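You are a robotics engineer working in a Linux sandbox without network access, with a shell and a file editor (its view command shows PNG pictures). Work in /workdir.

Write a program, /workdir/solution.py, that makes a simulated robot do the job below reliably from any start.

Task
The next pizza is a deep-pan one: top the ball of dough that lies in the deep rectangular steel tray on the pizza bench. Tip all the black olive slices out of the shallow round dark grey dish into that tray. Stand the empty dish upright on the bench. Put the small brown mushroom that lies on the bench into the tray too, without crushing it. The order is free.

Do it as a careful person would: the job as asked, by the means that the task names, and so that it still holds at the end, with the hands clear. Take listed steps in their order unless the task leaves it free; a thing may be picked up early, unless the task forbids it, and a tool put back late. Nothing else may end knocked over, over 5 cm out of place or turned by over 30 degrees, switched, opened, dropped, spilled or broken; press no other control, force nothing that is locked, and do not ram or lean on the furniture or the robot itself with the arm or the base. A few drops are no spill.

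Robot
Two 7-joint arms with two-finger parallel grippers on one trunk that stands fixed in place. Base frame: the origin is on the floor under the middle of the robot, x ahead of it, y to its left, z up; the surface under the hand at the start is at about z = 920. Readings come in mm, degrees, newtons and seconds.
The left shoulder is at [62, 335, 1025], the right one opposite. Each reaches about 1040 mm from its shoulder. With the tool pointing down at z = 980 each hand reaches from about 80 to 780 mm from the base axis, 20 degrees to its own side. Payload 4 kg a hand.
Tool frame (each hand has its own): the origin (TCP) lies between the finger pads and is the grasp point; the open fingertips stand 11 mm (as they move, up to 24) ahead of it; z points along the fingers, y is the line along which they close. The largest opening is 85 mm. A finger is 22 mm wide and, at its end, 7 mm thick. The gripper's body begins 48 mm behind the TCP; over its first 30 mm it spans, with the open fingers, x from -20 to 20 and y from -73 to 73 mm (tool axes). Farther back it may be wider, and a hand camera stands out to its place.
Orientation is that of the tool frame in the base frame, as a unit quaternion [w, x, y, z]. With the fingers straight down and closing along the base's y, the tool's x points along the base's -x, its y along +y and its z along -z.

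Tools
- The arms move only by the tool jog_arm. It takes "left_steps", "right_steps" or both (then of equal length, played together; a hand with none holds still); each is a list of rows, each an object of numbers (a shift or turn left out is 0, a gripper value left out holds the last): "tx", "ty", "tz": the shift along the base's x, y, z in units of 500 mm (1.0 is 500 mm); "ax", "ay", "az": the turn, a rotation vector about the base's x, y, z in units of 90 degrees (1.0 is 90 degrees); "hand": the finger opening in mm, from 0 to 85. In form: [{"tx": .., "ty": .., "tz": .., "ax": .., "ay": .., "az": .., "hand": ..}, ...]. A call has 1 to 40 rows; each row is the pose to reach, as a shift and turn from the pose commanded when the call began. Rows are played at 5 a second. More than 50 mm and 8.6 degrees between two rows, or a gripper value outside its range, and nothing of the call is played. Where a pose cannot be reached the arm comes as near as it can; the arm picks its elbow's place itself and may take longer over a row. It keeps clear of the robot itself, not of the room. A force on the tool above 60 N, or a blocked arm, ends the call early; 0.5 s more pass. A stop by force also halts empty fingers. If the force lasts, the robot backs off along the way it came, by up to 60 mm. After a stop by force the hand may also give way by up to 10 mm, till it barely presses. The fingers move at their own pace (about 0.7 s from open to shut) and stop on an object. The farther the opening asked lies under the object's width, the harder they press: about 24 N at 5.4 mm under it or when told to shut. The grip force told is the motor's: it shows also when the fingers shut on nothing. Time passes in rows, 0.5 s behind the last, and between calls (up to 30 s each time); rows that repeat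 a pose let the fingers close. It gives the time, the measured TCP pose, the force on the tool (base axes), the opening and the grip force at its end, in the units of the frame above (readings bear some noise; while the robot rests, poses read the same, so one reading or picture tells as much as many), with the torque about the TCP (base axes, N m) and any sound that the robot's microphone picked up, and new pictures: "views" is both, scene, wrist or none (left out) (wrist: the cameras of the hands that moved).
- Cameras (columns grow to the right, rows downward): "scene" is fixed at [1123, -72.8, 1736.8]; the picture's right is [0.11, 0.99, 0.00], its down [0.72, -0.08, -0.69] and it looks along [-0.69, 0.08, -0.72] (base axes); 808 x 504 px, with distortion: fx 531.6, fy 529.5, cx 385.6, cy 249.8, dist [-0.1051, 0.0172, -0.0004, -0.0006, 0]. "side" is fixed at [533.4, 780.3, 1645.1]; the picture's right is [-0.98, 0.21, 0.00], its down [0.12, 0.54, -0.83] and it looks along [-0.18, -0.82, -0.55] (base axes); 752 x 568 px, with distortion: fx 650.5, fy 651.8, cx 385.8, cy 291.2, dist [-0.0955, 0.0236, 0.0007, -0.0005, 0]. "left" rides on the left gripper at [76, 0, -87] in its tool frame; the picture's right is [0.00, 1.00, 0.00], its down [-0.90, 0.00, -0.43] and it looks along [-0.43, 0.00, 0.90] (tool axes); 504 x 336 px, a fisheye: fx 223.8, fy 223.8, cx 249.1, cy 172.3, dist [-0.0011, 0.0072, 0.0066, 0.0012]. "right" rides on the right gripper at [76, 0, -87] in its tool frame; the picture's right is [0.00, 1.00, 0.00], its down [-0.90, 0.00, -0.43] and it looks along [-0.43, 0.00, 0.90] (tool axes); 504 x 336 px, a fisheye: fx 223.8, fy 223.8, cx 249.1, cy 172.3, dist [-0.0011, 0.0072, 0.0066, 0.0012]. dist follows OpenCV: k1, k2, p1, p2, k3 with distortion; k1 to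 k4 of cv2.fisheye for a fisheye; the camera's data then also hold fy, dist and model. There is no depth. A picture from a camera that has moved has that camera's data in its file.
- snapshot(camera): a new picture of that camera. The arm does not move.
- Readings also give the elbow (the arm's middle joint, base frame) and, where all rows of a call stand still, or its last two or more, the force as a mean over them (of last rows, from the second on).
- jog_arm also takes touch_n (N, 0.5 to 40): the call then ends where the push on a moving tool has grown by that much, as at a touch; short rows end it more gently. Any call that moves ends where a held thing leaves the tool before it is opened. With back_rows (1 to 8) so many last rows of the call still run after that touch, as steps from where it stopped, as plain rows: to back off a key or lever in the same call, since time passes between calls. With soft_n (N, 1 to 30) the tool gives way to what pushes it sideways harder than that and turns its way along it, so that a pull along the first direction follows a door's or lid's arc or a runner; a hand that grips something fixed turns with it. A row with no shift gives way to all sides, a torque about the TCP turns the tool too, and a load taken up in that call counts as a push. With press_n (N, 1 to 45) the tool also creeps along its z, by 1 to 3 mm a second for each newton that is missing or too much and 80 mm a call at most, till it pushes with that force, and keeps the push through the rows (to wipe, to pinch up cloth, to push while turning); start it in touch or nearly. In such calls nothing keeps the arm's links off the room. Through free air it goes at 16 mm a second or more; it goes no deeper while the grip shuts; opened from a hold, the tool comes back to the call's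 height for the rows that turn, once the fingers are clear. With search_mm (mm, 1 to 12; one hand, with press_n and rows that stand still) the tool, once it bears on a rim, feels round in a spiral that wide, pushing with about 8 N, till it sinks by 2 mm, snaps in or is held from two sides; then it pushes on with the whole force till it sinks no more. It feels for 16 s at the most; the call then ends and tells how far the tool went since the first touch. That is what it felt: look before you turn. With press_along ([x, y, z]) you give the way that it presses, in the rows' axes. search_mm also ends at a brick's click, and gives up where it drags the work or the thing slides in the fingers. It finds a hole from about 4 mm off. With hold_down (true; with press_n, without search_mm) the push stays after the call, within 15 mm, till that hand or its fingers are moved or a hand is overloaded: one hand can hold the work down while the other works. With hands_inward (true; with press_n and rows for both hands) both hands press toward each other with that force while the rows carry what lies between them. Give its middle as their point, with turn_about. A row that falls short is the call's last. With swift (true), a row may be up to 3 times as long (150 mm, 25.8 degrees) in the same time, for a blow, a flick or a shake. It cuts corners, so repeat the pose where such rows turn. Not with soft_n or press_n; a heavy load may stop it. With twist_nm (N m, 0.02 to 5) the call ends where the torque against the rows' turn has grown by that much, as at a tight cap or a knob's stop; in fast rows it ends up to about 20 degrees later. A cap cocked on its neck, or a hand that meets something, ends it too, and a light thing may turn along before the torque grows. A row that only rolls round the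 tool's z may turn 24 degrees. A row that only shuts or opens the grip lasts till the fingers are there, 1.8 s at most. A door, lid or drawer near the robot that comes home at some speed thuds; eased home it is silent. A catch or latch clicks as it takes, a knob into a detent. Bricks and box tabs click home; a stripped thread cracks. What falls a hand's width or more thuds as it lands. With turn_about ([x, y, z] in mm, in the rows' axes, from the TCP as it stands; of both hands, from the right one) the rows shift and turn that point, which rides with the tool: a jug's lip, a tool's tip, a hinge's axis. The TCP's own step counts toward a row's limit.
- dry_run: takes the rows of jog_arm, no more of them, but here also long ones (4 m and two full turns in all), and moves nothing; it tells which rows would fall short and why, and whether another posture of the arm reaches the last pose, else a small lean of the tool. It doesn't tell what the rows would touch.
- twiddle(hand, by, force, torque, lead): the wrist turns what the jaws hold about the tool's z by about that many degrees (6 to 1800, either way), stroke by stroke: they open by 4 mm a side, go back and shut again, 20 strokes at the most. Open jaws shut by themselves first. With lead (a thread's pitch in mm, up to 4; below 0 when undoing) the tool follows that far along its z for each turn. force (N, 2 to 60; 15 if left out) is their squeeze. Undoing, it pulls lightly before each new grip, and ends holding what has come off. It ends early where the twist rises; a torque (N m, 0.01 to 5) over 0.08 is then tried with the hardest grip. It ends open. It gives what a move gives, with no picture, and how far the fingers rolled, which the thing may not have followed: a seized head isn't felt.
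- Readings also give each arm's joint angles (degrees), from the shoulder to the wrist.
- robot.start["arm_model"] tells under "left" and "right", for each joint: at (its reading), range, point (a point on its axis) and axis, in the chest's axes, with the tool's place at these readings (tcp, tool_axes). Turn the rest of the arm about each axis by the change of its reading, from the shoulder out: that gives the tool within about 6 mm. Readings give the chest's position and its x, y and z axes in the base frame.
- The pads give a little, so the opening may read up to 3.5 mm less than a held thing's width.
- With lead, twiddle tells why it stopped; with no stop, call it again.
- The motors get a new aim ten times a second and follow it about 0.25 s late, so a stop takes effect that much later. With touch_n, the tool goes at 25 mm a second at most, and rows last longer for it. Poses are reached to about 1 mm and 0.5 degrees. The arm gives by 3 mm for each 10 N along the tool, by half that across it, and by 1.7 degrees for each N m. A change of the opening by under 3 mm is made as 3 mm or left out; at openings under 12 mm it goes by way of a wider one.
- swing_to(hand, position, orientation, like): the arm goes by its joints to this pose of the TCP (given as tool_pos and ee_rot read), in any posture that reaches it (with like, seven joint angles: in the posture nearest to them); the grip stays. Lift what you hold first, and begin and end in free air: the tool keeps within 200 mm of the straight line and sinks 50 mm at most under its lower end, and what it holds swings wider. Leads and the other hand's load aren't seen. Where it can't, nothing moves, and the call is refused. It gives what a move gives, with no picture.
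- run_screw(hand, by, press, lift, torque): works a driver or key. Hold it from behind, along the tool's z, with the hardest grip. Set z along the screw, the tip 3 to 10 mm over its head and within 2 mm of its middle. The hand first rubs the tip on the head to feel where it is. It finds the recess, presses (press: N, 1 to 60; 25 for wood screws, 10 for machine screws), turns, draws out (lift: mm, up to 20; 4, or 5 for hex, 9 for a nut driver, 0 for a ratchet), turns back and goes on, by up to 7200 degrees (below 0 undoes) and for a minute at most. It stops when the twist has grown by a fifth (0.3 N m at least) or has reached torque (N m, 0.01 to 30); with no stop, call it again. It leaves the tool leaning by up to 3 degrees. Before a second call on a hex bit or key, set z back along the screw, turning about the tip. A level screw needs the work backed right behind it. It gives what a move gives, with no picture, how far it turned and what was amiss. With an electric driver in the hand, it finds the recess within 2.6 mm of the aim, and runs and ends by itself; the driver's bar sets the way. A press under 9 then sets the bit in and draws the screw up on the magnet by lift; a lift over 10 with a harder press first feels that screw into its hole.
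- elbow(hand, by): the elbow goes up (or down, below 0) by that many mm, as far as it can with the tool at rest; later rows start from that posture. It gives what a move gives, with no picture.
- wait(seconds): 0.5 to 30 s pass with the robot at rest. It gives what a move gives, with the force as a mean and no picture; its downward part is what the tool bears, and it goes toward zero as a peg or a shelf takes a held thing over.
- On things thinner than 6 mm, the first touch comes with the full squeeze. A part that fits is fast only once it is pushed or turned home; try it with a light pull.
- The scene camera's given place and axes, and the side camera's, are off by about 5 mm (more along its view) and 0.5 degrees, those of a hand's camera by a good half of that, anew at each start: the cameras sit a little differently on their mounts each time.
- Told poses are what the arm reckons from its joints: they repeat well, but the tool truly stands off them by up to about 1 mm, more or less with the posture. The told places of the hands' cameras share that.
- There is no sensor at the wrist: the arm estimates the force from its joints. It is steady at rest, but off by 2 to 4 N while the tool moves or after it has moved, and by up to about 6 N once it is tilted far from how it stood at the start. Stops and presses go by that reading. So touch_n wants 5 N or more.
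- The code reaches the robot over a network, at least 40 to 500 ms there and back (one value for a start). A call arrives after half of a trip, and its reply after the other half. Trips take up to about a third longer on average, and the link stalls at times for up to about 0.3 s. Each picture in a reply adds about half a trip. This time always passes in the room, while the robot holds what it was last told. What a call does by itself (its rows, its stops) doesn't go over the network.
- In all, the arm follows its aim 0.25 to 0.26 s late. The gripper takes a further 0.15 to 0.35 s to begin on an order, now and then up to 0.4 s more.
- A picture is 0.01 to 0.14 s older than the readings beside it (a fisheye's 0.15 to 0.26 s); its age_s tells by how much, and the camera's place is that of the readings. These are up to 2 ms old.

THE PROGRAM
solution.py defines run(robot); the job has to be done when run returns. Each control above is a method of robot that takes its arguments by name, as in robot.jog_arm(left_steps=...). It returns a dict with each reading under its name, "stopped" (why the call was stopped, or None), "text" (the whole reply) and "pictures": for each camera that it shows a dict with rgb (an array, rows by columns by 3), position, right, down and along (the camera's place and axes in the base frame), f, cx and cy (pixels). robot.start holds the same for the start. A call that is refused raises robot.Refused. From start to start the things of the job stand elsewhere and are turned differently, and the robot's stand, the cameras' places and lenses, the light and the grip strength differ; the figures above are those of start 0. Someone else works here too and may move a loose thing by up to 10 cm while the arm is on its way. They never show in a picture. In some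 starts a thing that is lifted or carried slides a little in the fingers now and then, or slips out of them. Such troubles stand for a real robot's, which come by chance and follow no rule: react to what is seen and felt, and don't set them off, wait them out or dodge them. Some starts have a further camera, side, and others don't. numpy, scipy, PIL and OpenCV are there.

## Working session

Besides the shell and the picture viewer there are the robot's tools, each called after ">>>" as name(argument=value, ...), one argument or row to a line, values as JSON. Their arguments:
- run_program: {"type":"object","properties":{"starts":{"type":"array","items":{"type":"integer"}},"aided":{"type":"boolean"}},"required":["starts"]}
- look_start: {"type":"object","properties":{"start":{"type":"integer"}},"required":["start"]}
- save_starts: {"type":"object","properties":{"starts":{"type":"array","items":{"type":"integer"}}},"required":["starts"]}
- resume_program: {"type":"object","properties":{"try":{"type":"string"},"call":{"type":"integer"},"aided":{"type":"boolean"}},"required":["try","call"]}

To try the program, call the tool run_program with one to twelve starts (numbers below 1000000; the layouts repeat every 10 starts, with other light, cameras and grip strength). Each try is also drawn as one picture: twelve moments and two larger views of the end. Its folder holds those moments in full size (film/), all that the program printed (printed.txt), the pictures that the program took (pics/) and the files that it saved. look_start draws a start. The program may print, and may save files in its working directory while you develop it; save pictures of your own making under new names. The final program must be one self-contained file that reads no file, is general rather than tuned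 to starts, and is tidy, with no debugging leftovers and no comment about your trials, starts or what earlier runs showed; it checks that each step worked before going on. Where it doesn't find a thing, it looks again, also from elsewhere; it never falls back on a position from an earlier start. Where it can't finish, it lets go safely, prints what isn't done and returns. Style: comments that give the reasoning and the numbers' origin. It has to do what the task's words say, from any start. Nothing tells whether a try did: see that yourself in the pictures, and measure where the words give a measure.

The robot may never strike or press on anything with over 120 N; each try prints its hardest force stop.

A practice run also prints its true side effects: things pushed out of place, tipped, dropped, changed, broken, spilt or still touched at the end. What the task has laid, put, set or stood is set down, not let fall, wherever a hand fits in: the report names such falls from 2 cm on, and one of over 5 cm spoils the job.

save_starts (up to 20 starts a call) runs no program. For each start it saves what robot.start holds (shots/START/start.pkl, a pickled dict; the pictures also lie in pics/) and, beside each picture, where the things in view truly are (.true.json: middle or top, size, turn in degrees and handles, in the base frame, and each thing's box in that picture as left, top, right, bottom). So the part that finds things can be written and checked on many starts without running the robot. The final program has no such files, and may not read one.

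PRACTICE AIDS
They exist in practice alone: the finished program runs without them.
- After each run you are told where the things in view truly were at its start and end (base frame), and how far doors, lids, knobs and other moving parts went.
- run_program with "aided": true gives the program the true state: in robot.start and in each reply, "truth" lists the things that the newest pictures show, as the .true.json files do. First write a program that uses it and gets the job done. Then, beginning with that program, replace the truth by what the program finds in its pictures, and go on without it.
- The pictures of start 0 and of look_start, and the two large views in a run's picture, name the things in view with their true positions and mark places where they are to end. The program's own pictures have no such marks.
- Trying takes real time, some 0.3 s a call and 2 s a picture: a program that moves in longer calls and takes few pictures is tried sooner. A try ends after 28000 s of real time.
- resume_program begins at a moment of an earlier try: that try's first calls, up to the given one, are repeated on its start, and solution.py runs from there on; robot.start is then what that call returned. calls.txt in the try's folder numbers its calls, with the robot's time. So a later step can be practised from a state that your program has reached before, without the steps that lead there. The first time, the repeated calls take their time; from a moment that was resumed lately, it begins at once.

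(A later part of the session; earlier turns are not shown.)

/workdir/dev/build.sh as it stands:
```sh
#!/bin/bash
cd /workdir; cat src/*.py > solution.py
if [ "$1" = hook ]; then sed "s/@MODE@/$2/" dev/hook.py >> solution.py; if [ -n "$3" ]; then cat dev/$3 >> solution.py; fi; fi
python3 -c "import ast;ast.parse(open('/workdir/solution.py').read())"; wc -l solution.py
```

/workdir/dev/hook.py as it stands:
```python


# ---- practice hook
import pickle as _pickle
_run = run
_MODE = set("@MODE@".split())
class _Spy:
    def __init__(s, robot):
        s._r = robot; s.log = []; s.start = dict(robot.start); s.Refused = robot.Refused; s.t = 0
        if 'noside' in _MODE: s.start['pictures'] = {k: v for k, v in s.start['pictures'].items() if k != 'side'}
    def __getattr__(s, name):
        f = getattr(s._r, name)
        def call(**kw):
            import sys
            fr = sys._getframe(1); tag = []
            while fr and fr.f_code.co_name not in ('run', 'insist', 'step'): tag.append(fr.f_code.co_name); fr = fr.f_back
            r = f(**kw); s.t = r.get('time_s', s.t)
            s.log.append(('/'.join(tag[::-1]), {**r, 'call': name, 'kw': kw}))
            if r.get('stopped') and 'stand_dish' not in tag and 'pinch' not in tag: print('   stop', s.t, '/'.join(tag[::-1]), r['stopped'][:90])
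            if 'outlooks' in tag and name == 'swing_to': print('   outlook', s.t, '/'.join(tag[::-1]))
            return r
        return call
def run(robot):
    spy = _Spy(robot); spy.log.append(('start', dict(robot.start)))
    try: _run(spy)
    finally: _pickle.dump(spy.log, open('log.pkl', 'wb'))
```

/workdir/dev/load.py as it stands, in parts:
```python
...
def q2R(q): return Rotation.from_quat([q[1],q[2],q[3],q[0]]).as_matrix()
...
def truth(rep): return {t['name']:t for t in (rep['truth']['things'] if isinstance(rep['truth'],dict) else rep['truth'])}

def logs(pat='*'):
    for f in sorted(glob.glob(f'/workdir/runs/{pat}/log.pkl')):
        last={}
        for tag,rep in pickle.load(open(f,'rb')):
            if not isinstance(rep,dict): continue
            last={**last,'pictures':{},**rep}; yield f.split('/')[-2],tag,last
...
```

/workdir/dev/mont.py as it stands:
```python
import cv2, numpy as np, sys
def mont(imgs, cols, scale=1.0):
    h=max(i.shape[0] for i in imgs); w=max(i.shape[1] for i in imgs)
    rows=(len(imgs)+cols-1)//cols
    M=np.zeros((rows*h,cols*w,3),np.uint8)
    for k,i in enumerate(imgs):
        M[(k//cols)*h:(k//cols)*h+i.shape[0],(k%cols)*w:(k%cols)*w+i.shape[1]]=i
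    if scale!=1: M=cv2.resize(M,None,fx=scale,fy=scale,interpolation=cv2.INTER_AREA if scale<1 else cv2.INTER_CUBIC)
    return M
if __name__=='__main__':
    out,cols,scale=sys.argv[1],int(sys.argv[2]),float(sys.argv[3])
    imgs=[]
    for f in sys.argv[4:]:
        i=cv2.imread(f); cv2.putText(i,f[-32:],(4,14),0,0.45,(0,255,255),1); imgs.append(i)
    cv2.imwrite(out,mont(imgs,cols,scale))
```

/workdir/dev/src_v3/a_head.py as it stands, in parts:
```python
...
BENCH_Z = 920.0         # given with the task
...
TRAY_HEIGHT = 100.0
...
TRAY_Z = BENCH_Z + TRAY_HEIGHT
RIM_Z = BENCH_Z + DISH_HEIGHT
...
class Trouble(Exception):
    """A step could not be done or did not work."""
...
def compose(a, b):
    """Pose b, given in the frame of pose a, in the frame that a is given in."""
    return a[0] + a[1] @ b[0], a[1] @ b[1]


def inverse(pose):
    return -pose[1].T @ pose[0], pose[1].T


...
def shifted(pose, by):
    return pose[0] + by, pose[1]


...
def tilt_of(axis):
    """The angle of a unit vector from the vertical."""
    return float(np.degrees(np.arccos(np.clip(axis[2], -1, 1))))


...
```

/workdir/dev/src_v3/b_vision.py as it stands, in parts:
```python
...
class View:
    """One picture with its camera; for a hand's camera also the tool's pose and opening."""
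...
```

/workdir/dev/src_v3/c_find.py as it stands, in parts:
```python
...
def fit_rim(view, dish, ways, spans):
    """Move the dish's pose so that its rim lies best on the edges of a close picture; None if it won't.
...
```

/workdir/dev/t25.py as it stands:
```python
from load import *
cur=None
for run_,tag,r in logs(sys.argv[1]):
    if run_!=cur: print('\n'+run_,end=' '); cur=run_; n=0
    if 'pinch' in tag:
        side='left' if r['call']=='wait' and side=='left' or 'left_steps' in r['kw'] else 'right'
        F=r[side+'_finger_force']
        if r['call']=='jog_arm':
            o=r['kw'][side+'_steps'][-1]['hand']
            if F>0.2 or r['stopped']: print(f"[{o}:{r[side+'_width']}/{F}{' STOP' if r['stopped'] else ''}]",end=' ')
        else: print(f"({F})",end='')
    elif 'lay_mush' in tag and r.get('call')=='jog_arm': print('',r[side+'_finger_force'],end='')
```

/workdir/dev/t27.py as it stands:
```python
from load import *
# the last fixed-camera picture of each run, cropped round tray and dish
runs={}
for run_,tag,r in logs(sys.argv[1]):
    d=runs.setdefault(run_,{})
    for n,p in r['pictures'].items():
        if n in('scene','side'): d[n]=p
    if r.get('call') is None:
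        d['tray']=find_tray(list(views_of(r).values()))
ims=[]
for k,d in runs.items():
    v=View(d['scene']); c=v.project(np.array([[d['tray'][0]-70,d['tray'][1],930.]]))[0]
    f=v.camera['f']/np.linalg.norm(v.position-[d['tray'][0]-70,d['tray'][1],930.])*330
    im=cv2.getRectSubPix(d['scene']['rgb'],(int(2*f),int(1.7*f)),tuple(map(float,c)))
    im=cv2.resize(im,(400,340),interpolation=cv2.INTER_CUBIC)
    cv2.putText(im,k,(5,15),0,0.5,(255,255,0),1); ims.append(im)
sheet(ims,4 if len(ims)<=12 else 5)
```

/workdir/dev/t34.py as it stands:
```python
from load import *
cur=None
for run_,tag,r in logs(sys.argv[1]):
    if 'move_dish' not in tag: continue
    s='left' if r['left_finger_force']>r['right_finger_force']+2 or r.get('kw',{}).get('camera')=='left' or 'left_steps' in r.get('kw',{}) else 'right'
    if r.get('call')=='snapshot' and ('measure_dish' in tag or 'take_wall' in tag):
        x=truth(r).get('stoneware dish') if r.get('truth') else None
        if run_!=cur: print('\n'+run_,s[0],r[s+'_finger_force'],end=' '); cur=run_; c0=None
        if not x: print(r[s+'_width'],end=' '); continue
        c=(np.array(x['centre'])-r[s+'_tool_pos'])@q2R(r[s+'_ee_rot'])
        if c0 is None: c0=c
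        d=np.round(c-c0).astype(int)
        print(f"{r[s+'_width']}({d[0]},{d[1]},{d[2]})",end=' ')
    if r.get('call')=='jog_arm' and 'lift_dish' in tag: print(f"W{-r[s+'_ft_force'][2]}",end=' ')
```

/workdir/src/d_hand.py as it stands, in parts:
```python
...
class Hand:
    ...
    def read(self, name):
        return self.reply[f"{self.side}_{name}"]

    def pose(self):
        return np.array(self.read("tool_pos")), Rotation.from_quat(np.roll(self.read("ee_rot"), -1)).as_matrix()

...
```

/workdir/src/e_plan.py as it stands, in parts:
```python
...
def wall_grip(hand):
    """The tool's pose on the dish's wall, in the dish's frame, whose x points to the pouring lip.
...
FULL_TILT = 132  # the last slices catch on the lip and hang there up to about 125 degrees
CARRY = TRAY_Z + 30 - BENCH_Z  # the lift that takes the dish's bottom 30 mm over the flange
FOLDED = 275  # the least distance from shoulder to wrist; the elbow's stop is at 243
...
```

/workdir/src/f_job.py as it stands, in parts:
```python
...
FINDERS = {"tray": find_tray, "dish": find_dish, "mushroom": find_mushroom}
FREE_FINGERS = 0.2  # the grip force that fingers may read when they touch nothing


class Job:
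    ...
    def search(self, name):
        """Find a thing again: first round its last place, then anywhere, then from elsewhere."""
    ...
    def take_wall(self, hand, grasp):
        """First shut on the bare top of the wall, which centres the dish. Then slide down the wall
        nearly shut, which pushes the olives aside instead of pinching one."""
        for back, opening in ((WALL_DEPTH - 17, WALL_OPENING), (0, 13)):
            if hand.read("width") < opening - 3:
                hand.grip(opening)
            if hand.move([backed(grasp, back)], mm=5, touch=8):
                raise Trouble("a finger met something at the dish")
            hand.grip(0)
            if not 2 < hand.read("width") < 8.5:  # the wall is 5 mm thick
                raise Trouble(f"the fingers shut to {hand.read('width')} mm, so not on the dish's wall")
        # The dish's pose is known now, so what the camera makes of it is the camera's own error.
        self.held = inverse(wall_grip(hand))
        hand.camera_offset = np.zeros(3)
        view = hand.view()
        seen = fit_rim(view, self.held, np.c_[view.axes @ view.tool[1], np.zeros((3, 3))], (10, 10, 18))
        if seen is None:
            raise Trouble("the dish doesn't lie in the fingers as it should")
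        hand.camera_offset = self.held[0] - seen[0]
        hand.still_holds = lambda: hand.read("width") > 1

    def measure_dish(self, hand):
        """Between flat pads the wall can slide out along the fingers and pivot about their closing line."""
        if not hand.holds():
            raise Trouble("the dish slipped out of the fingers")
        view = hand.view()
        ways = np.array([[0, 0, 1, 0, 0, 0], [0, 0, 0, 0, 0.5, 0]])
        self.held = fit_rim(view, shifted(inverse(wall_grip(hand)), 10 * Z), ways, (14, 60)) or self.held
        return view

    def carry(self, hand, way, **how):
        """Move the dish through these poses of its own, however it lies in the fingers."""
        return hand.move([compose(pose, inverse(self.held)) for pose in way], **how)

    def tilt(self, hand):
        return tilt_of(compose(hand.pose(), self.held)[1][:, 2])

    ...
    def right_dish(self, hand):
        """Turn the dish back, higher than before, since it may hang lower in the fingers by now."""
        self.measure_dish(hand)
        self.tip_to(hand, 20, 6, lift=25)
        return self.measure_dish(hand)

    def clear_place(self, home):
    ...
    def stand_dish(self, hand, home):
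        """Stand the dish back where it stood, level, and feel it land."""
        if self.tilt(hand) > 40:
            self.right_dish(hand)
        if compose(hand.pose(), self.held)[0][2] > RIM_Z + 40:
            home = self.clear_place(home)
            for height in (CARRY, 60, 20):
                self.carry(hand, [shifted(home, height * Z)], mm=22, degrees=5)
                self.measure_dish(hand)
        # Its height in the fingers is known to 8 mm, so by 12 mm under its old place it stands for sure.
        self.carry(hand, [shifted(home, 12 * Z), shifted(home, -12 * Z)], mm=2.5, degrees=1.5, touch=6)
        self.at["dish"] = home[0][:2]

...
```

```bash
cd /workdir && python3 - <<'EOF'
def sub(path, old, new):
    s = open(path).read(); assert s.count(old) == 1, (path, old); open(path, 'w').write(s.replace(old, new))
sub('src/e_plan.py', 'CARRY = TRAY_Z + 30 - BENCH_Z  # the lift that takes the dish\'s bottom 30 mm over the flange',
    'CARRY = TRAY_HEIGHT + 60  # the lift that takes the dish over the flange even if it sags by 20 degrees')
sub('src/f_job.py', '''FREE_FINGERS = 0.2  # the grip force that fingers may read when they touch nothing
''', '''FREE_FINGERS = 0.2  # the grip force that fingers may read when they touch nothing
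ON_WALL = 8.5       # the widest opening on the dish's bare, curved wall; each mm more is 2 degrees of sag
''')
sub('src/f_job.py', '''            if not 2 < hand.read("width") < 8.5:  # the wall is 5 mm thick
''', '''            if not 2 < hand.read("width") < ON_WALL:
''')
sub('src/f_job.py', '''        ways = np.array([[0, 0, 1, 0, 0, 0], [0, 0, 0, 0, 0.5, 0]])
        self.held = fit_rim(view, shifted(inverse(wall_grip(hand)), 10 * Z), ways, (14, 60)) or self.held
        return view
''', '''        if hand.read("width") < ON_WALL:
            ways = np.array([[0, 0, 1, 0, 0, 0], [0, 0, 0, 0, 0.5, 0]])
            self.held = fit_rim(view, shifted(inverse(wall_grip(hand)), 10 * Z), ways, (14, 60)) or self.held
        return view

    def test_hold(self, hand):
        """A wall that has slid can pry the fingers apart; it is then better put back and taken anew."""
        if hand.read("width") >= ON_WALL:
            raise Trouble("the dish sags in the fingers")
        self.measure_dish(hand)
''')
sub('src/f_job.py', '''        self.measure_dish(hand)
        if self.tilt(hand) > 15:  # a sound hold sags by up to 6 degrees
            raise Trouble("the dish sags in the fingers")
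''', '''        self.test_hold(hand)
''')
sub('src/f_job.py', '''                self.measure_dish(hand)
                self.search("tray")
''', '''                self.test_hold(hand)
                self.search("tray")
''')
EOF
cd dev; cat > t35.py <<'EOF'
from load import *
# offline: the fitted pose of the held dish against the truth
class H: pass
for run_,tag,r in logs(sys.argv[1]):
    if r.get('call')!='snapshot' or not ('measure_dish' in tag or 'take_wall' in tag): continue
    s=r['kw']['camera']; h=H(); h.sign=1 if s=='left' else -1
    WALL_DEPTH=float(sys.argv[2]); nom=inverse(wall_grip(h))
    tool=(np.array(r[s+'_tool_pos']),q2R(r[s+'_ee_rot']))
    if 'take_wall' in tag:
        view=View(r['pictures'][s],0,tool,r[s+'_width'])
        seen=fit_rim(view,nom,np.c_[view.axes@view.tool[1],np.zeros((3,3))],(10,10,18)); off=nom[0]-seen[0]; print('\n'+run_,end=' '); continue
    view=View(r['pictures'][s],tool[1]@off,tool,r[s+'_width'])
    f=fit_rim(view,shifted(nom,10*Z),np.array([[0,0,1,0,0,0],[0,0,0,0,.5,0]]),(14,60))
    x=truth(r).get('stoneware dish')
    if f is None: print(f"w{r[s+'_width']} None |",end=' '); continue
    p=compose(tool,f); c=p[0]-22*p[1][:,2]
    print(f"w{r[s+'_width']} e{np.linalg.norm(c-x['centre']):.0f} t{tilt_of(p[1][:,2]):.0f}/{x['tilt']} |",end=' ')
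EOF
python3 t35.py '030_start3[58]' 35; python3 t35.py '032_*' 40
```

```text
030_start35 w4.7 e7 t1/1 | w14.4 None | w3.1 e12 t18/16 | w3.1 e12 t54/52 | w3.1 None | w3.1 e11 t20/19 | w5.1 e4 t1/2 | w5.1 e7 t3/3 | w5.5 e8 t1/4 | 
030_start38 w7.2 None | w8.1 None | w4.3 e3 t19/19 | w3.2 e11 t53/52 | w3.2 e10 t129/128 | w3.5 e9 t20/19 | w4.9 e3 t2/2 | w5.2 e5 t3/2 | w5.2 e3 t0/3 | 
032_start10 w6.8 e1 t1/2 | w6.8 e3 t1/1 | w6.8 e7 t18/21 | w6.8 e3 t56/58 | w6.8 e4 t129/127 | w6.8 e10 t17/22 | w6.4 e6 t0/5 | w6.4 e5 t2/5 | w6.4 e6 t0/4 | 
032_start12 w5.3 e5 t1/3 | w5.3 e3 t2/2 | w5.0 e4 t20/21 | w4.3 e6 t55/53 | w3.6 e19 t131/124 | w3.3 None | w3.3 e17 t1/7 | w3.3 e19 t0/8 | w3.3 e16 t0/8 | 
032_start20 w6.4 e1 t1/3 | w6.9 e8 t4/2 | w6.9 e9 t27/25 | w6.9 e3 t52/54 | w6.4 e2 t129/129 | w5.3 e10 t17/20 | w5.3 e2 t2/6 | w5.3 e14 t3/4 | w5.3 e2 t4/6 | 
032_start35 w5.1 e5 t1/2 | w5.1 e11 t2/3 | w3.9 e5 t21/18 | w3.9 e8 t51/51 | w3.9 e9 t130/125 | w4.3 e14 t16/13 | w4.3 e6 t2/4 | w4.3 e13 t2/4 | w4.3 e6 t1/3 | 
032_start38 w5.2 e2 t1/3 | w5.2 e3 t0/2 | w5.2 e4 t20/22 | w5.2 e1 t55/56 | w4.9 e2 t131/133 | w4.9 e2 t18/18 | w4.3 e8 t2/2 | w4.1 e8 t1/2 | w4.1 e7 t0/3 | 
032_start5 w5.1 e2 t2/3 | w5.1 e3 t1/1 | w5.1 e6 t21/21 | w5.1 e4 t55/55 | w5.1 e5 t131/132 | w5.1 e5 t22/22 | w5.1 e3 t1/2 | w5.1 e3 t1/2 | w5.1 e3 t0/2 | 
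```

```bash
cd /workdir/dev; cat > t35.py <<'EOF'
from load import *
import time
class H: pass
res={}
V={'2dof':(np.array([[0,0,1,0,0,0],[0,0,0,0,.5,0]]),(14,60)),
   '3dof':(np.array([[0,0,1,0,0,0],[0,0,0,0,.5,0],[0,0,0,1,0,0]]),(14,60,8)),
   '3dofb':(np.array([[0,0,1,0,0,0],[0,0,0,0,1,0],[0,0,0,1,0,0]]),(14,36,8)),}
for pat,WALL_DEPTH in (('030_*',35.),('026_*',35.),('032_*',40.)):
  for run_,tag,r in logs(pat):
    if r.get('call')!='snapshot' or not ('measure_dish' in tag or 'take_wall' in tag): continue
    s=r['kw']['camera']; h=H(); h.sign=1 if s=='left' else -1
    nom=inverse(wall_grip(h))
    tool=(np.array(r[s+'_tool_pos']),q2R(r[s+'_ee_rot']))
    if 'take_wall' in tag:
        view=View(r['pictures'][s],0,tool,r[s+'_width'])
        seen=fit_rim(view,nom,np.c_[view.axes@view.tool[1],np.zeros((3,3))],(10,10,18)); off=nom[0]-seen[0]; continue
    if r[s+'_width']>8.5: continue
    view=View(r['pictures'][s],tool[1]@off,tool,r[s+'_width'])
    x=truth(r).get('stoneware dish')
    if not x: continue
    for k,(w,sp) in V.items():
        t=time.process_time(); f=fit_rim(view,shifted(nom,10*Z),w,sp); t=time.process_time()-t
        if f is None: res.setdefault(k,[]).append((np.nan,np.nan,np.nan,t)); continue
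        p=compose(tool,f); c=p[0]-22*p[1][:,2]
        res.setdefault(k,[]).append((np.linalg.norm(c-x['centre']),abs(tilt_of(p[1][:,2])-x['tilt']),(c-x['centre'])[2],t))
for k,v in res.items():
    v=np.array(v); print(k,len(v),'none',np.isnan(v[:,0]).sum(),'err pct',np.round(np.nanpercentile(v[:,0],[50,90,99,100]),1),'tilt',np.round(np.nanpercentile(v[:,1],[50,90,99,100]),1),'dz',np.round(np.nanpercentile(v[:,2],[0,1,50,99,100]),1),'t',v[:,3].mean())
EOF
python3 t35.py
```

```text
2dof 233 none 10 err pct [ 5.9 11.8 16.7 18.6] tilt [1.1 4.2 7.4 7.8] dz [-16.1 -13.1   2.5  11.1  13.3] t 0.013946009317596443
3dof 233 none 0 err pct [ 4.9  9.3 15.3 22.5] tilt [0.5 1.8 3.9 8. ] dz [-7.1 -5.5  2.  13.  19.1] t 0.1517322285236054
3dofb 233 none 0 err pct [ 4.9  9.8 14.9 22.5] tilt [0.6 1.9 4.6 8. ] dz [-7.1 -5.5  2.  13.  19.1] t 0.0923742820858369
```

```bash
cd /workdir/dev; python3 - <<'EOF'
s=open('t35.py').read()
s=s.replace("        res.setdefault(k,[]).append((np.linalg","        if k=='3dof' and np.linalg.norm(c-x['centre'])>11: print(run_,tag[10:50],r[s+'_width'],x['tilt'],np.round(c-x['centre']),np.round((c-x['centre'])@tool[1]))\n        res.setdefault(k,[]).append((np.linalg")
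exec(s)
EOF
```

```text
030_start30 pour/right_dish/measure_dish/view 5.3 18 [-6. -1. 10.] [  1.  -3. -11.]
030_start38 let_go/<lambda>/stand_dish/measure_dish/ 4.9 2 [-10.  -0.   8.] [  1.  -5. -12.]
030_start39 pour/right_dish/measure_dish/view 3.2 20 [-4.  6. 13.] [ -2.   0. -15.]
030_start39 let_go/<lambda>/stand_dish/measure_dish/ 3.2 5 [-7.  1.  9.] [ -0.   2. -11.]
026_start20 let_go/<lambda>/stand_dish/measure_dish/ 4.4 3 [-10.   0.   8.] [  1.  -5. -12.]
026_start20 let_go/<lambda>/stand_dish/measure_dish/ 4.4 5 [-9.  1.  8.] [  2.  -4. -11.]
026_start20 let_go/<lambda>/stand_dish/measure_dish/ 4.4 2 [-12.   1.  11.] [  1.  -5. -15.]
026_start22 let_go/<lambda>/stand_dish/measure_dish/ 5.2 2 [-6.  8.  8.] [ -8.   1. -10.]
026_start22 let_go/<lambda>/stand_dish/measure_dish/ 5.2 2 [-6.  8.  8.] [ -8.   2. -11.]
026_start23 pour/right_dish/measure_dish/view 3.2 20 [-4. 11. 19.] [ -5.  -1. -22.]
026_start23 let_go/<lambda>/stand_dish/measure_dish/ 3.2 5 [-8.  3.  8.] [ -3.   3. -11.]
026_start23 let_go/<lambda>/stand_dish/measure_dish/ 3.2 4 [-10.  -1.   6.] [  1.   5. -10.]
032_start10 let_go/<lambda>/stand_dish/measure_dish/ 6.4 5 [-1. -3. 12.] [ -0.   5. -11.]
032_start20 pour/right_dish/measure_dish/view 5.3 20 [-6. -4.  9.] [ -1.  -3. -11.]
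032_start20 let_go/<lambda>/stand_dish/measure_dish/ 5.3 6 [-6.  1. 14.] [  5.   1. -15.]
032_start20 let_go/<lambda>/stand_dish/measure_dish/ 5.3 4 [-7. -5. 11.] [ -2.  -1. -14.]
2dof 233 none 10 err pct [ 5.9 11.8 16.7 18.6] tilt [1.1 4.2 7.4 7.8] dz [-16.1 -13.1   2.5  11.1  13.3] t 0.014339781888411918
3dof 233 none 0 err pct [ 4.9  9.3 15.3 22.5] tilt [0.5 1.8 3.9 8. ] dz [-7.1 -5.5  2.  13.  19.1] t 0.15420014909871227
3dofb 233 none 0 err pct [ 4.9  9.8 14.9 22.5] tilt [0.6 1.9 4.6 8. ] dz [-7.1 -5.5  2.  13.  19.1] t 0.09512063845922732
```

```bash
cd /workdir && python3 - <<'EOF'
def sub(path, old, new):
    s = open(path).read(); assert s.count(old) == 1, (path, old); open(path, 'w').write(s.replace(old, new))
sub('src/f_job.py', '''        """Between flat pads the wall can slide out along the fingers and pivot about their closing line."""
''', '''        """Between flat pads the wall can slide out, pivot about their closing line, and rock a little."""
''')
sub('src/f_job.py', '''[0, 0, 0, 0, 0.5, 0]])
            self.held = fit_rim(view, shifted(inverse(wall_grip(hand)), 10 * Z), ways, (14, 60)) or self.held''',
'''[0, 0, 0, 0, 0.5, 0], [0, 0, 0, 1, 0, 0]])
            self.held = fit_rim(view, shifted(inverse(wall_grip(hand)), 10 * Z), ways, (14, 60, 8)) or self.held''')
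sub('src/f_job.py', '''        if compose(hand.pose(), self.held)[0][2] > RIM_Z + 40:''', '''        if compose(hand.pose(), self.held)[0][2] > RIM_Z + 50:''')
sub('src/f_job.py', '''(CARRY, 60, 20):''', '''(CARRY, 80, 30):''')
sub('src/f_job.py', '''        # Its height in the fingers is known to 8 mm, so by 12 mm under its old place it stands for sure.
        self.carry(hand, [shifted(home, 12 * Z), shifted(home, -12 * Z)]''', '''        # The camera tells its height to about 15 mm, so within that much of its old place it lands.
        self.carry(hand, [shifted(home, 15 * Z), shifted(home, -15 * Z)]''')
EOF
dev/build.sh hook
```

```text
1073 solution.py
```

>>> run_program(
  starts=[40,41,42,43,44,45,46,47,48,49],
  aided=true,
)

```text
start 40: the program ran to its end; ended at 157 s after 127 calls; force stops 0; side effects: none; picture: runs/033_start40/film.png
truly, at the start (base frame, mm): stoneware dish middle [376.0, -92.0, 943.0], turned 98.0 degrees; dough tray middle [660.0, -30.0, 970.0], turned 90.0 degrees; pizza bench top [677.0, -360.0, 920.0], turned 90.0 degrees; mushroom middle [316.0, 215.0, 942.0], turned -165.0 degrees
truly, at the end (base frame, mm): stoneware dish middle [380.0, -96.0, 943.0], turned 94.0 degrees; dough tray middle [660.0, -30.0, 970.0], turned 90.0 degrees; pizza bench top [677.0, -360.0, 920.0], turned 90.0 degrees; mushroom middle [611.0, 28.0, 946.0], turned -68.0 degrees; sauce ladle middle [365.0, 460.0, 950.0], turned 98.0 degrees; serving spoon middle [455.0, 450.0, 931.0], turned 93.0 degrees; kitchen scale tare button middle [549.0, 420.0, 939.0], slid to -0.0 (shut 0.0, open 2.0); baking paper middle [565.0, -403.0, 924.0], its own corners [[732.0, -565.0, 971.0], [733.0, -247.0, 970.0], [388.0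, -228.0, 920.0], [388.0, -576.0, 921.0]], 100% lying open; pizza middle [568.0, -398.0, 923.0]; pepper strip middle [591.0, -515.0, 929.0]; kitchen scale middle [635.0, 475.0, 929.0], turned -90.0 degrees
truly, parts that move: kitchen scale tare button slides from 0 (shut) to 2 (open) mm: -0 at the start, -0 to -0 on the way, -0 at the end; top bench unit drawer slides from 0 (shut) to 475 (open) mm: 0 at the start, 0 to 0 on the way, 0 at the end
Done: finding the tray with the dough
Done: putting the mushroom into the tray
Done: emptying the dish into the tray and standing it back
Done: taking the left hand away
Done: taking the right hand away

start 41: the program ran to its end; ended at 177 s after 138 calls; force stops 0; side effects: none; picture: runs/033_start41/film.png
truly, at the start (base frame, mm): stoneware dish middle [350.0, -113.0, 943.0], turned 90.0 degrees; dough tray middle [610.0, -30.0, 970.0], turned 90.0 degrees; pizza bench top [627.0, -360.0, 920.0], turned 90.0 degrees; mushroom middle [337.0, 120.0, 942.0], turned 158.0 degrees; dough ball middle [640.0, -30.0, 944.0]
truly, at the end (base frame, mm): stoneware dish middle [353.0, -110.0, 943.0], turned 90.0 degrees; dough tray middle [610.0, -30.0, 970.0], turned 90.0 degrees; pizza bench top [627.0, -360.0, 920.0], turned 90.0 degrees; mushroom middle [555.0, 32.0, 946.0], turned -95.0 degrees; sauce ladle middle [315.0, 460.0, 950.0], turned 98.0 degrees; serving spoon middle [405.0, 450.0, 931.0], turned 93.0 degrees; kitchen scale tare button middle [499.0, 420.0, 939.0], slid to -0.0 (shut 0.0, open 2.0); baking paper middle [515.0, -403.0, 924.0], its own corners [[682.0, -565.0, 971.0], [683.0, -247.0, 970.0], [338.0, -228.0, 920.0], [338.0, -576.0, 921.0]], 100% lying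 open; pizza middle [518.0, -398.0, 923.0]; pepper strip middle [541.0, -515.0, 929.0]; kitchen scale middle [585.0, 475.0, 929.0], turned -90.0 degrees
truly, parts that move: kitchen scale tare button slides from 0 (shut) to 2 (open) mm: -0 at the start, -0 to -0 on the way, -0 at the end; top bench unit drawer slides from 0 (shut) to 475 (open) mm: 0 at the start, 0 to 0 on the way, 0 at the end
Done: finding the tray with the dough
Done: putting the mushroom into the tray
Done: emptying the dish into the tray and standing it back
Done: taking the left hand away
Done: taking the right hand away

start 42: the program ran to its end; ended at 151 s after 123 calls; force stops 0; side effects: none; picture: runs/033_start42/film.png
truly, at the start (base frame, mm): stoneware dish middle [450.0, -63.0, 943.0], turned 90.0 degrees; dough tray middle [710.0, 20.0, 970.0], turned 90.0 degrees; pizza bench top [727.0, -310.0, 920.0], turned 90.0 degrees; mushroom middle [639.0, 264.0, 942.0], turned -174.0 degrees
truly, at the end (base frame, mm): stoneware dish middle [455.0, -64.0, 943.0], turned 90.0 degrees; dough tray middle [710.0, 20.0, 970.0], turned 90.0 degrees; pizza bench top [727.0, -310.0, 920.0], turned 90.0 degrees; mushroom middle [668.0, 80.0, 946.0], turned 111.0 degrees; sauce ladle middle [415.0, 510.0, 950.0], turned 98.0 degrees; serving spoon middle [505.0, 500.0, 931.0], turned 93.0 degrees; kitchen scale tare button middle [599.0, 470.0, 939.0], slid to -0.0 (shut 0.0, open 2.0); baking paper middle [615.0, -353.0, 924.0], its own corners [[782.0, -515.0, 971.0], [783.0, -197.0, 970.0], [438.0, -178.0, 920.0], [438.0, -526.0, 921.0]], 100% lying open; pizza middle [618.0, -348.0, 923.0]; pepper strip middle [641.0, -465.0, 929.0]
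truly, parts that move: kitchen scale tare button slides from 0 (shut) to 2 (open) mm: -0 at the start, -0 to -0 on the way, -0 at the end; top bench unit drawer slides from 0 (shut) to 475 (open) mm: 0 at the start, 0 to 0 on the way, 0 at the end
Done: finding the tray with the dough
Done: putting the mushroom into the tray
Done: emptying the dish into the tray and standing it back
Done: taking the left hand away
Done: taking the right hand away

start 43: the program ran to its end; ended at 148 s after 126 calls; force stops 0; side effects: none; picture: runs/033_start43/film.png
truly, at the start (base frame, mm): stoneware dish middle [400.0, -63.0, 943.0], turned 90.0 degrees; dough tray middle [660.0, 20.0, 970.0], turned 90.0 degrees; pizza bench top [677.0, -310.0, 920.0], turned 90.0 degrees; mushroom middle [479.0, 99.0, 942.0], turned -42.0 degrees
truly, at the end (base frame, mm): stoneware dish middle [402.0, -61.0, 943.0], turned 91.0 degrees; dough tray middle [660.0, 20.0, 970.0], turned 90.0 degrees; pizza bench top [677.0, -310.0, 920.0], turned 90.0 degrees; mushroom middle [628.0, 66.0, 944.0], turned 103.0 degrees; sauce ladle middle [365.0, 510.0, 950.0], turned 98.0 degrees; serving spoon middle [455.0, 500.0, 931.0], turned 93.0 degrees; kitchen scale tare button middle [549.0, 470.0, 939.0], slid to -0.0 (shut 0.0, open 2.0); baking paper middle [565.0, -353.0, 924.0], its own corners [[732.0, -515.0, 971.0], [733.0, -197.0, 970.0], [388.0, -178.0, 920.0], [388.0, -526.0, 921.0]], 100% lying open; pizza middle [568.0, -348.0, 923.0]; pepper strip middle [591.0, -465.0, 929.0]; kitchen scale middle [635.0, 525.0, 929.0], turned -90.0 degrees
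truly, parts that move: kitchen scale tare button slides from 0 (shut) to 2 (open) mm: -0 at the start, -0 to -0 on the way, -0 at the end; top bench unit drawer slides from 0 (shut) to 475 (open) mm: 0 at the start, 0 to 0 on the way, 0 at the end
Done: finding the tray with the dough
Done: putting the mushroom into the tray
Done: emptying the dish into the tray and standing it back
Done: taking the left hand away
Done: taking the right hand away

start 44: the program ran to its end; ended at 163 s after 127 calls; force stops 0; side effects: none; picture: runs/033_start44/film.png
truly, at the start (base frame, mm): stoneware dish middle [395.0, -13.0, 943.0], turned -2.0 degrees; dough tray middle [660.0, 20.0, 970.0], turned 90.0 degrees; pizza bench top [677.0, -310.0, 920.0], turned 90.0 degrees; mushroom middle [587.0, 264.0, 942.0], turned 2.0 degrees
truly, at the end (base frame, mm): stoneware dish middle [396.0, -17.0, 943.0], turned -4.0 degrees; dough tray middle [660.0, 20.0, 970.0], turned 90.0 degrees; pizza bench top [677.0, -310.0, 920.0], turned 90.0 degrees; mushroom middle [605.0, 77.0, 946.0], turned -77.0 degrees; sauce ladle middle [365.0, 510.0, 950.0], turned 98.0 degrees; serving spoon middle [455.0, 500.0, 931.0], turned 93.0 degrees; kitchen scale tare button middle [549.0, 470.0, 939.0], slid to -0.0 (shut 0.0, open 2.0); baking paper middle [565.0, -353.0, 924.0], its own corners [[732.0, -515.0, 971.0], [733.0, -197.0, 970.0], [388.0, -178.0, 920.0], [388.0, -526.0, 921.0]], 100% lying open; pizza middle [568.0, -348.0, 923.0]; pepper strip middle [591.0, -465.0, 929.0]; kitchen scale middle [635.0, 525.0, 929.0], turned -90.0 degrees
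truly, parts that move: kitchen scale tare button slides from 0 (shut) to 2 (open) mm: -0 at the start, -0 to -0 on the way, -0 at the end; top bench unit drawer slides from 0 (shut) to 475 (open) mm: 0 at the start, 0 to 0 on the way, 0 at the end
Done: finding the tray with the dough
Done: putting the mushroom into the tray
Done: emptying the dish into the tray and standing it back
Done: taking the left hand away
Done: taking the right hand away

start 45: the program ran to its end; ended at 156 s after 126 calls; force stops 0; side effects: none; picture: runs/033_start45/film.png
truly, at the start (base frame, mm): stoneware dish middle [400.0, -63.0, 943.0], turned 90.0 degrees; dough tray middle [660.0, 20.0, 970.0], turned 90.0 degrees; pizza bench top [677.0, -310.0, 920.0], turned 90.0 degrees; mushroom middle [481.0, 229.0, 942.0], turned 111.0 degrees
truly, at the end (base frame, mm): stoneware dish middle [404.0, -63.0, 943.0], turned 91.0 degrees; dough tray middle [660.0, 20.0, 970.0], turned 90.0 degrees; pizza bench top [677.0, -310.0, 920.0], turned 90.0 degrees; mushroom middle [614.0, 74.0, 946.0], turned -179.0 degrees; sauce ladle middle [365.0, 510.0, 950.0], turned 98.0 degrees; serving spoon middle [455.0, 500.0, 931.0], turned 93.0 degrees; kitchen scale tare button middle [549.0, 470.0, 939.0], slid to -0.0 (shut 0.0, open 2.0); baking paper middle [565.0, -353.0, 924.0], its own corners [[732.0, -515.0, 971.0], [733.0, -196.0, 969.0], [388.0, -178.0, 920.0], [388.0, -526.0, 921.0]], 100% lying open; pizza middle [568.0, -348.0, 923.0]; pepper strip middle [591.0, -465.0, 929.0]; kitchen scale middle [635.0, 525.0, 929.0], turned -90.0 degrees
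truly, parts that move: kitchen scale tare button slides from 0 (shut) to 2 (open) mm: -0 at the start, -0 to -0 on the way, -0 at the end; top bench unit drawer slides from 0 (shut) to 475 (open) mm: 0 at the start, 0 to 0 on the way, 0 at the end
Done: finding the tray with the dough
Done: putting the mushroom into the tray
Done: emptying the dish into the tray and standing it back
Done: taking the left hand away
Done: taking the right hand away

start 46: the program ran to its end; ended at 172 s after 128 calls; force stops 0; side effects: none; picture: runs/033_start46/film.png
truly, at the start (base frame, mm): stoneware dish middle [350.0, -63.0, 943.0], turned 90.0 degrees; dough tray middle [610.0, 20.0, 970.0], turned 90.0 degrees; pizza bench top [627.0, -310.0, 920.0], turned 90.0 degrees; mushroom middle [420.0, 89.0, 942.0], turned -61.0 degrees; pizza middle [518.0, -348.0, 923.0]; baking paper middle [515.0, -353.0, 924.0], its own corners [[682.0, -515.0, 971.0], [683.0, -197.0, 970.0], [338.0, -178.0, 920.0], [338.0, -526.0, 921.0]], 100% lying open
truly, at the end (base frame, mm): stoneware dish middle [350.0, -64.0, 943.0], turned 90.0 degrees; dough tray middle [610.0, 20.0, 970.0], turned 90.0 degrees; pizza bench top [627.0, -310.0, 920.0], turned 90.0 degrees; mushroom middle [587.0, 90.0, 945.0], turned 23.0 degrees; sauce ladle middle [315.0, 510.0, 950.0], turned 98.0 degrees; kitchen scale tare button middle [499.0, 470.0, 939.0], slid to -0.0 (shut 0.0, open 2.0); baking paper middle [515.0, -353.0, 924.0], its own corners [[682.0, -515.0, 971.0], [683.0, -197.0, 970.0], [338.0, -178.0, 920.0], [338.0, -526.0, 921.0]], 100% lying open; pizza middle [518.0, -348.0, 923.0]; serving spoon middle [405.0, 500.0, 931.0], turned 93.0 degrees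; pepper strip middle [541.0, -465.0, 929.0]; kitchen scale middle [585.0, 525.0, 929.0], turned -90.0 degrees
truly, parts that move: kitchen scale tare button slides from 0 (shut) to 2 (open) mm: -0 at the start, -0 to -0 on the way, -0 at the end; top bench unit drawer slides from 0 (shut) to 475 (open) mm: 0 at the start, 0 to 0 on the way, 0 at the end
Done: finding the tray with the dough
Done: putting the mushroom into the tray
Done: emptying the dish into the tray and standing it back
Done: taking the left hand away
Done: taking the right hand away

start 47: the program ran to its end; ended at 164 s after 120 calls; force stops 0; side effects: none; picture: runs/033_start47/film.png
truly, at the start (base frame, mm): stoneware dish middle [354.0, 25.0, 943.0], turned -173.0 degrees; dough tray middle [610.0, 20.0, 970.0], turned 90.0 degrees; pizza bench top [627.0, -310.0, 920.0], turned 90.0 degrees; mushroom middle [278.0, 220.0, 942.0], turned 56.0 degrees; baking paper middle [515.0, -353.0, 924.0], its own corners [[682.0, -515.0, 971.0], [683.0, -197.0, 970.0], [338.0, -178.0, 920.0], [338.0, -526.0, 921.0]], 100% lying open; pizza middle [518.0, -348.0, 923.0]; pepper strip middle [541.0, -465.0, 929.0]; top bench unit drawer middle [478.0, -290.0, 744.0], slid to 0.0 (shut 0.0, open 475.0)
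truly, at the end (base frame, mm): stoneware dish middle [354.0, 25.0, 943.0], turned -172.0 degrees; dough tray middle [610.0, 20.0, 970.0], turned 90.0 degrees; pizza bench top [627.0, -310.0, 920.0], turned 90.0 degrees; mushroom middle [584.0, -53.0, 946.0], turned -114.0 degrees; sauce ladle middle [315.0, 510.0, 950.0], turned 98.0 degrees; kitchen scale tare button middle [499.0, 470.0, 939.0], slid to -0.0 (shut 0.0, open 2.0); baking paper middle [515.0, -353.0, 924.0], its own corners [[682.0, -515.0, 971.0], [683.0, -197.0, 970.0], [338.0, -178.0, 920.0], [338.0, -526.0, 921.0]], 100% lying open; pizza middle [518.0, -348.0, 923.0]; serving spoon middle [405.0, 500.0, 931.0], turned 93.0 degrees; pepper strip middle [541.0, -465.0, 929.0]; kitchen scale middle [585.0, 525.0, 929.0], turned -90.0 degrees
truly, parts that move: top bench unit drawer slides from 0 (shut) to 475 (open) mm: 0 at the start, 0 to 0 on the way, 0 at the end; kitchen scale tare button slides from 0 (shut) to 2 (open) mm: -0 at the start, -0 to -0 on the way, -0 at the end
Done: finding the tray with the dough
Done: putting the mushroom into the tray
Done: emptying the dish into the tray and standing it back
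Done: taking the left hand away
Done: taking the right hand away

start 48: the program ran to its end; ended at 153 s after 128 calls; force stops 0; side effects: none; picture: runs/033_start48/film.png
truly, at the start (base frame, mm): stoneware dish middle [400.0, -113.0, 943.0], turned 90.0 degrees; dough tray middle [660.0, -30.0, 970.0], turned 90.0 degrees; pizza bench top [677.0, -360.0, 920.0], turned 90.0 degrees; mushroom middle [434.0, 214.0, 942.0], turned -161.0 degrees
truly, at the end (base frame, mm): stoneware dish middle [396.0, -114.0, 943.0], turned 89.0 degrees; dough tray middle [660.0, -30.0, 970.0], turned 90.0 degrees; pizza bench top [677.0, -360.0, 920.0], turned 90.0 degrees; mushroom middle [607.0, 29.0, 946.0], turned -71.0 degrees; sauce ladle middle [365.0, 460.0, 950.0], turned 98.0 degrees; serving spoon middle [455.0, 450.0, 931.0], turned 93.0 degrees; kitchen scale tare button middle [549.0, 420.0, 939.0], slid to -0.0 (shut 0.0, open 2.0); baking paper middle [565.0, -403.0, 924.0], its own corners [[732.0, -565.0, 971.0], [733.0, -246.0, 970.0], [388.0, -228.0, 920.0], [388.0, -576.0, 921.0]], 100% lying open; pizza middle [568.0, -398.0, 923.0]; pepper strip middle [591.0, -514.0, 929.0]; kitchen scale middle [635.0, 475.0, 929.0], turned -90.0 degrees
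truly, parts that move: kitchen scale tare button slides from 0 (shut) to 2 (open) mm: -0 at the start, -0 to -0 on the way, -0 at the end; top bench unit drawer slides from 0 (shut) to 475 (open) mm: 0 at the start, 0 to 0 on the way, 0 at the end
Done: finding the tray with the dough
Done: putting the mushroom into the tray
Done: emptying the dish into the tray and standing it back
Done: taking the left hand away
Done: taking the right hand away

start 49: the program ran to its end; ended at 192 s after 137 calls; force stops 0; side effects: none; picture: runs/033_start49/film.png
truly, at the start (base frame, mm): stoneware dish middle [450.0, -13.0, 943.0], turned 90.0 degrees; dough tray middle [710.0, 70.0, 970.0], turned 90.0 degrees; pizza bench top [727.0, -260.0, 920.0], turned 90.0 degrees; mushroom middle [667.0, 273.0, 942.0], turned -83.0 degrees; baking paper middle [615.0, -303.0, 924.0], its own corners [[782.0, -465.0, 971.0], [783.0, -147.0, 970.0], [438.0, -128.0, 920.0], [438.0, -476.0, 921.0]], 100% lying open; pizza middle [618.0, -298.0, 923.0]; pepper strip middle [641.0, -415.0, 929.0]; top bench unit drawer middle [578.0, -240.0, 744.0], slid to 0.0 (shut 0.0, open 475.0)
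truly, at the end (base frame, mm): stoneware dish middle [450.0, -12.0, 943.0], turned 90.0 degrees; dough tray middle [710.0, 70.0, 970.0], turned 90.0 degrees; pizza bench top [727.0, -260.0, 920.0], turned 90.0 degrees; mushroom middle [689.0, 142.0, 944.0], turned -150.0 degrees; sauce ladle middle [415.0, 560.0, 950.0], turned 98.0 degrees; serving spoon middle [505.0, 550.0, 931.0], turned 93.0 degrees; baking paper middle [615.0, -303.0, 924.0], its own corners [[782.0, -465.0, 971.0], [783.0, -147.0, 970.0], [438.0, -128.0, 920.0], [438.0, -476.0, 921.0]], 100% lying open; kitchen scale tare button middle [599.0, 520.0, 939.0], slid to -0.0 (shut 0.0, open 2.0); pizza middle [618.0, -298.0, 923.0]; pepper strip middle [641.0, -415.0, 929.0]
truly, parts that move: top bench unit drawer slides from 0 (shut) to 475 (open) mm: 0 at the start, 0 to 0 on the way, 0 at the end; kitchen scale tare button slides from 0 (shut) to 2 (open) mm: -0 at the start, -0 to -0 on the way, -0 at the end
Done: finding the tray with the dough
Done: putting the mushroom into the tray
Done: emptying the dish into the tray and standing it back
Done: taking the left hand away
Done: taking the right hand away
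```

```bash
cd /workdir/dev; python3 t34.py '033_*' | cut -c1-210; echo; python3 t25.py '033_*' | cut -c1-200; python3 t27.py '033_*'
```

```text
033_start40 r 42.7 6.5(0,0,0) W5.2 6.0(0,-1,0) W5.3 6.0(0,-1,1) 6.5(0,-1,1) 6.0(-1,-1,0) 6.0(0,-1,0) 6.0(-1,-1,2) 6.5(-1,-1,1) 6.5(-1,-1,1) 6.0(-1,-2,1) 
033_start41 r 41.3 5.2(0,0,0) W4.1 5.2(-1,0,1) W4.8 5.2(0,1,1) 5.2(-1,1,1) 5.2(-1,1,0) 5.2(0,1,-1) 5.2(-1,1,0) 5.2(-1,1,1) 5.2(0,0,0) 5.2(0,1,1) 
033_start42 l 32.1 5.1(0,0,0) W7.5 5.1(0,2,2) W8.5 5.1(0,1,2) 5.1(-1,1,2) 5.1(0,0,2) 4.9(0,1,1) 5.1(-1,0,1) 5.1(-1,1,2) 5.1(-1,0,2) 5.1(-1,0,2) 
033_start43 l 26.1 5.3(0,0,0) W4.6 4.9(1,2,0) W6.7 4.9(0,0,1) 5.3(1,0,1) 4.9(0,0,0) 4.9(0,0,0) 5.3(0,1,1) 4.9(0,1,2) 4.9(0,1,1) 4.9(-1,1,1) 
033_start44 l 34.0 6.8(0,0,0) W5.5 6.5(-1,0,1) W7.4 6.8(0,0,1) 6.5(-1,1,1) 6.5(-2,-2,0) 6.5(-1,-2,-1) 6.5(-1,0,1) 6.5(-2,0,1) 6.5(-2,-1,1) 6.5(-1,0,1) 
033_start45 l 43.2 5.6(0,0,0) W6.1 5.1(0,1,2) W5.2 5.1(1,0,2) 5.1(2,1,1) 5.1(1,0,1) 5.1(-1,0,1) 5.1(1,0,2) 5.1(1,1,1) 5.1(0,0,0) 5.1(1,0,1) 
033_start46 l 41.3 4.9(0,0,0) W6.7 4.9(1,1,1) W6.9 4.9(1,0,1) 4.9(0,0,0) 4.9(0,0,0) 4.9(-1,0,2) 4.5(-3,-1,3) 4.5(-4,-2,1) 4.5(-3,-2,3) 4.5(-3,-1,3) 
033_start47 l 25.1 6.0(0,0,0) W3.4 6.0(-1,1,3) W5.0 6.0(-1,2,4) 6.0(-2,2,3) 6.0(-2,2,2) 5.5(-2,1,2) 6.0(-3,2,2) 6.0(-2,1,3) 6.0(-2,1,3) 6.0(-2,2,2) 
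033_start48 r 41.5 4.8(0,0,0) W6.0 4.8(0,-1,0) W4.3 4.8(0,-1,0) 4.8(0,0,0) 4.8(0,0,0) 4.4(-6,4,1) 4.0(-8,3,4) 4.0(-8,3,4) 4.0(-8,3,5) 4.0(-8,2,4) 
033_start49 l 28.8 5.1(0,0,0) W5.3 4.9(-1,1,1) W5.6 4.3(-1,-2,4) 4.3(0,-1,4) 4.3(-2,-2,4) 4.9(-6,-5,1) 4.3(-4,-3,5) 4.3(-5,-2,6) 4.3(-5,-3,5) 4.3(-5,-2,6) 


033_start40 [48.5:48.9/1.1] (0.3)(0.2)(0.4)(0.4)[48.0:48.4/0.9] (1.0)(1.6)(1.4)(1.2) 1.1 1.7 1.4 1.0 1.3 1.2 1.2
033_start41 [48.5:48.4/0.7] (0.0)(0.2)(0.6)(0.4)[48.25:48.4/0.4] (0.4)(0.4)(0.4)(0.3)[48.0:48.4/0.4] (0.3)(0.0)(0.1)(0.5)[47.5:48.0/1.1] (1.5)(1.0)(0.8)(1.2) 0.8 0.6 1.2 1.0 0.6 1.3 1.1
033_start42 [48.5:49.1/0.9] (0.9)(0.5)(0.4)(0.6) 0.2 1.0 0.6 0.8 0.3 0.4 0.7
033_start43 [48.25:48.6/0.5] (0.6)(0.1)(0.9)(0.3)[48.0:48.3/0.9] (0.8)(1.6)(0.9)(1.3) 0.8 1.1 0.7 0.9 0.9 0.5 1.4
033_start44 [48.25:48.9/0.8] (0.4)(0.3)(0.7)(0.0)[48.0:48.3/1.4] (0.3)(0.9)(1.4)(1.0) 0.8 1.6 1.3 1.4 1.5 0.4 0.6
033_start45 [47.0:47.2/0.4] (0.9)(0.5)(0.5)(0.5) 0.9 0.5 0.3 0.3 0.6 0.5 0.6
033_start46 [49.5:49.7/0.8] (0.8)(0.3)(0.3)(0.2)[49.0:49.7/0.4] (0.3)(0.4)(0.1)(0.5)[48.5:49.3/0.4] (1.0)(0.6)(0.7)(0.6) 0.8 0.3 0.7 0.4 0.2 1.3 0.9
033_start47 [49.0:49.2/0.9] (0.9)(0.5)(0.7)(0.4) 0.7 0.4 1.3 0.3 0.4 0.5 0.6 0.6
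033_start48 [49.5:49.1/0.4] (0.0)(0.1)(0.3)(0.1)[49.25:49.1/0.3] (0.4)(0.7)(0.5)(0.2)[48.75:48.7/0.8] (0.9)(1.3)(0.4)(0.7) 1.1 0.6 1.1 0.4 0.8 0.8 0.5
033_start49 [47.25:47.5/0.5] (0.6)(0.4)(0.2)(0.6)[47.0:47.5/0.9] (0.5)(0.5)(0.1)(0.1)[46.75:47.2/1.1] (1.5)(1.2)(1.0)(0.9) 1.4 0.8 0.8 1.2 1.2 0.8 1.4
```

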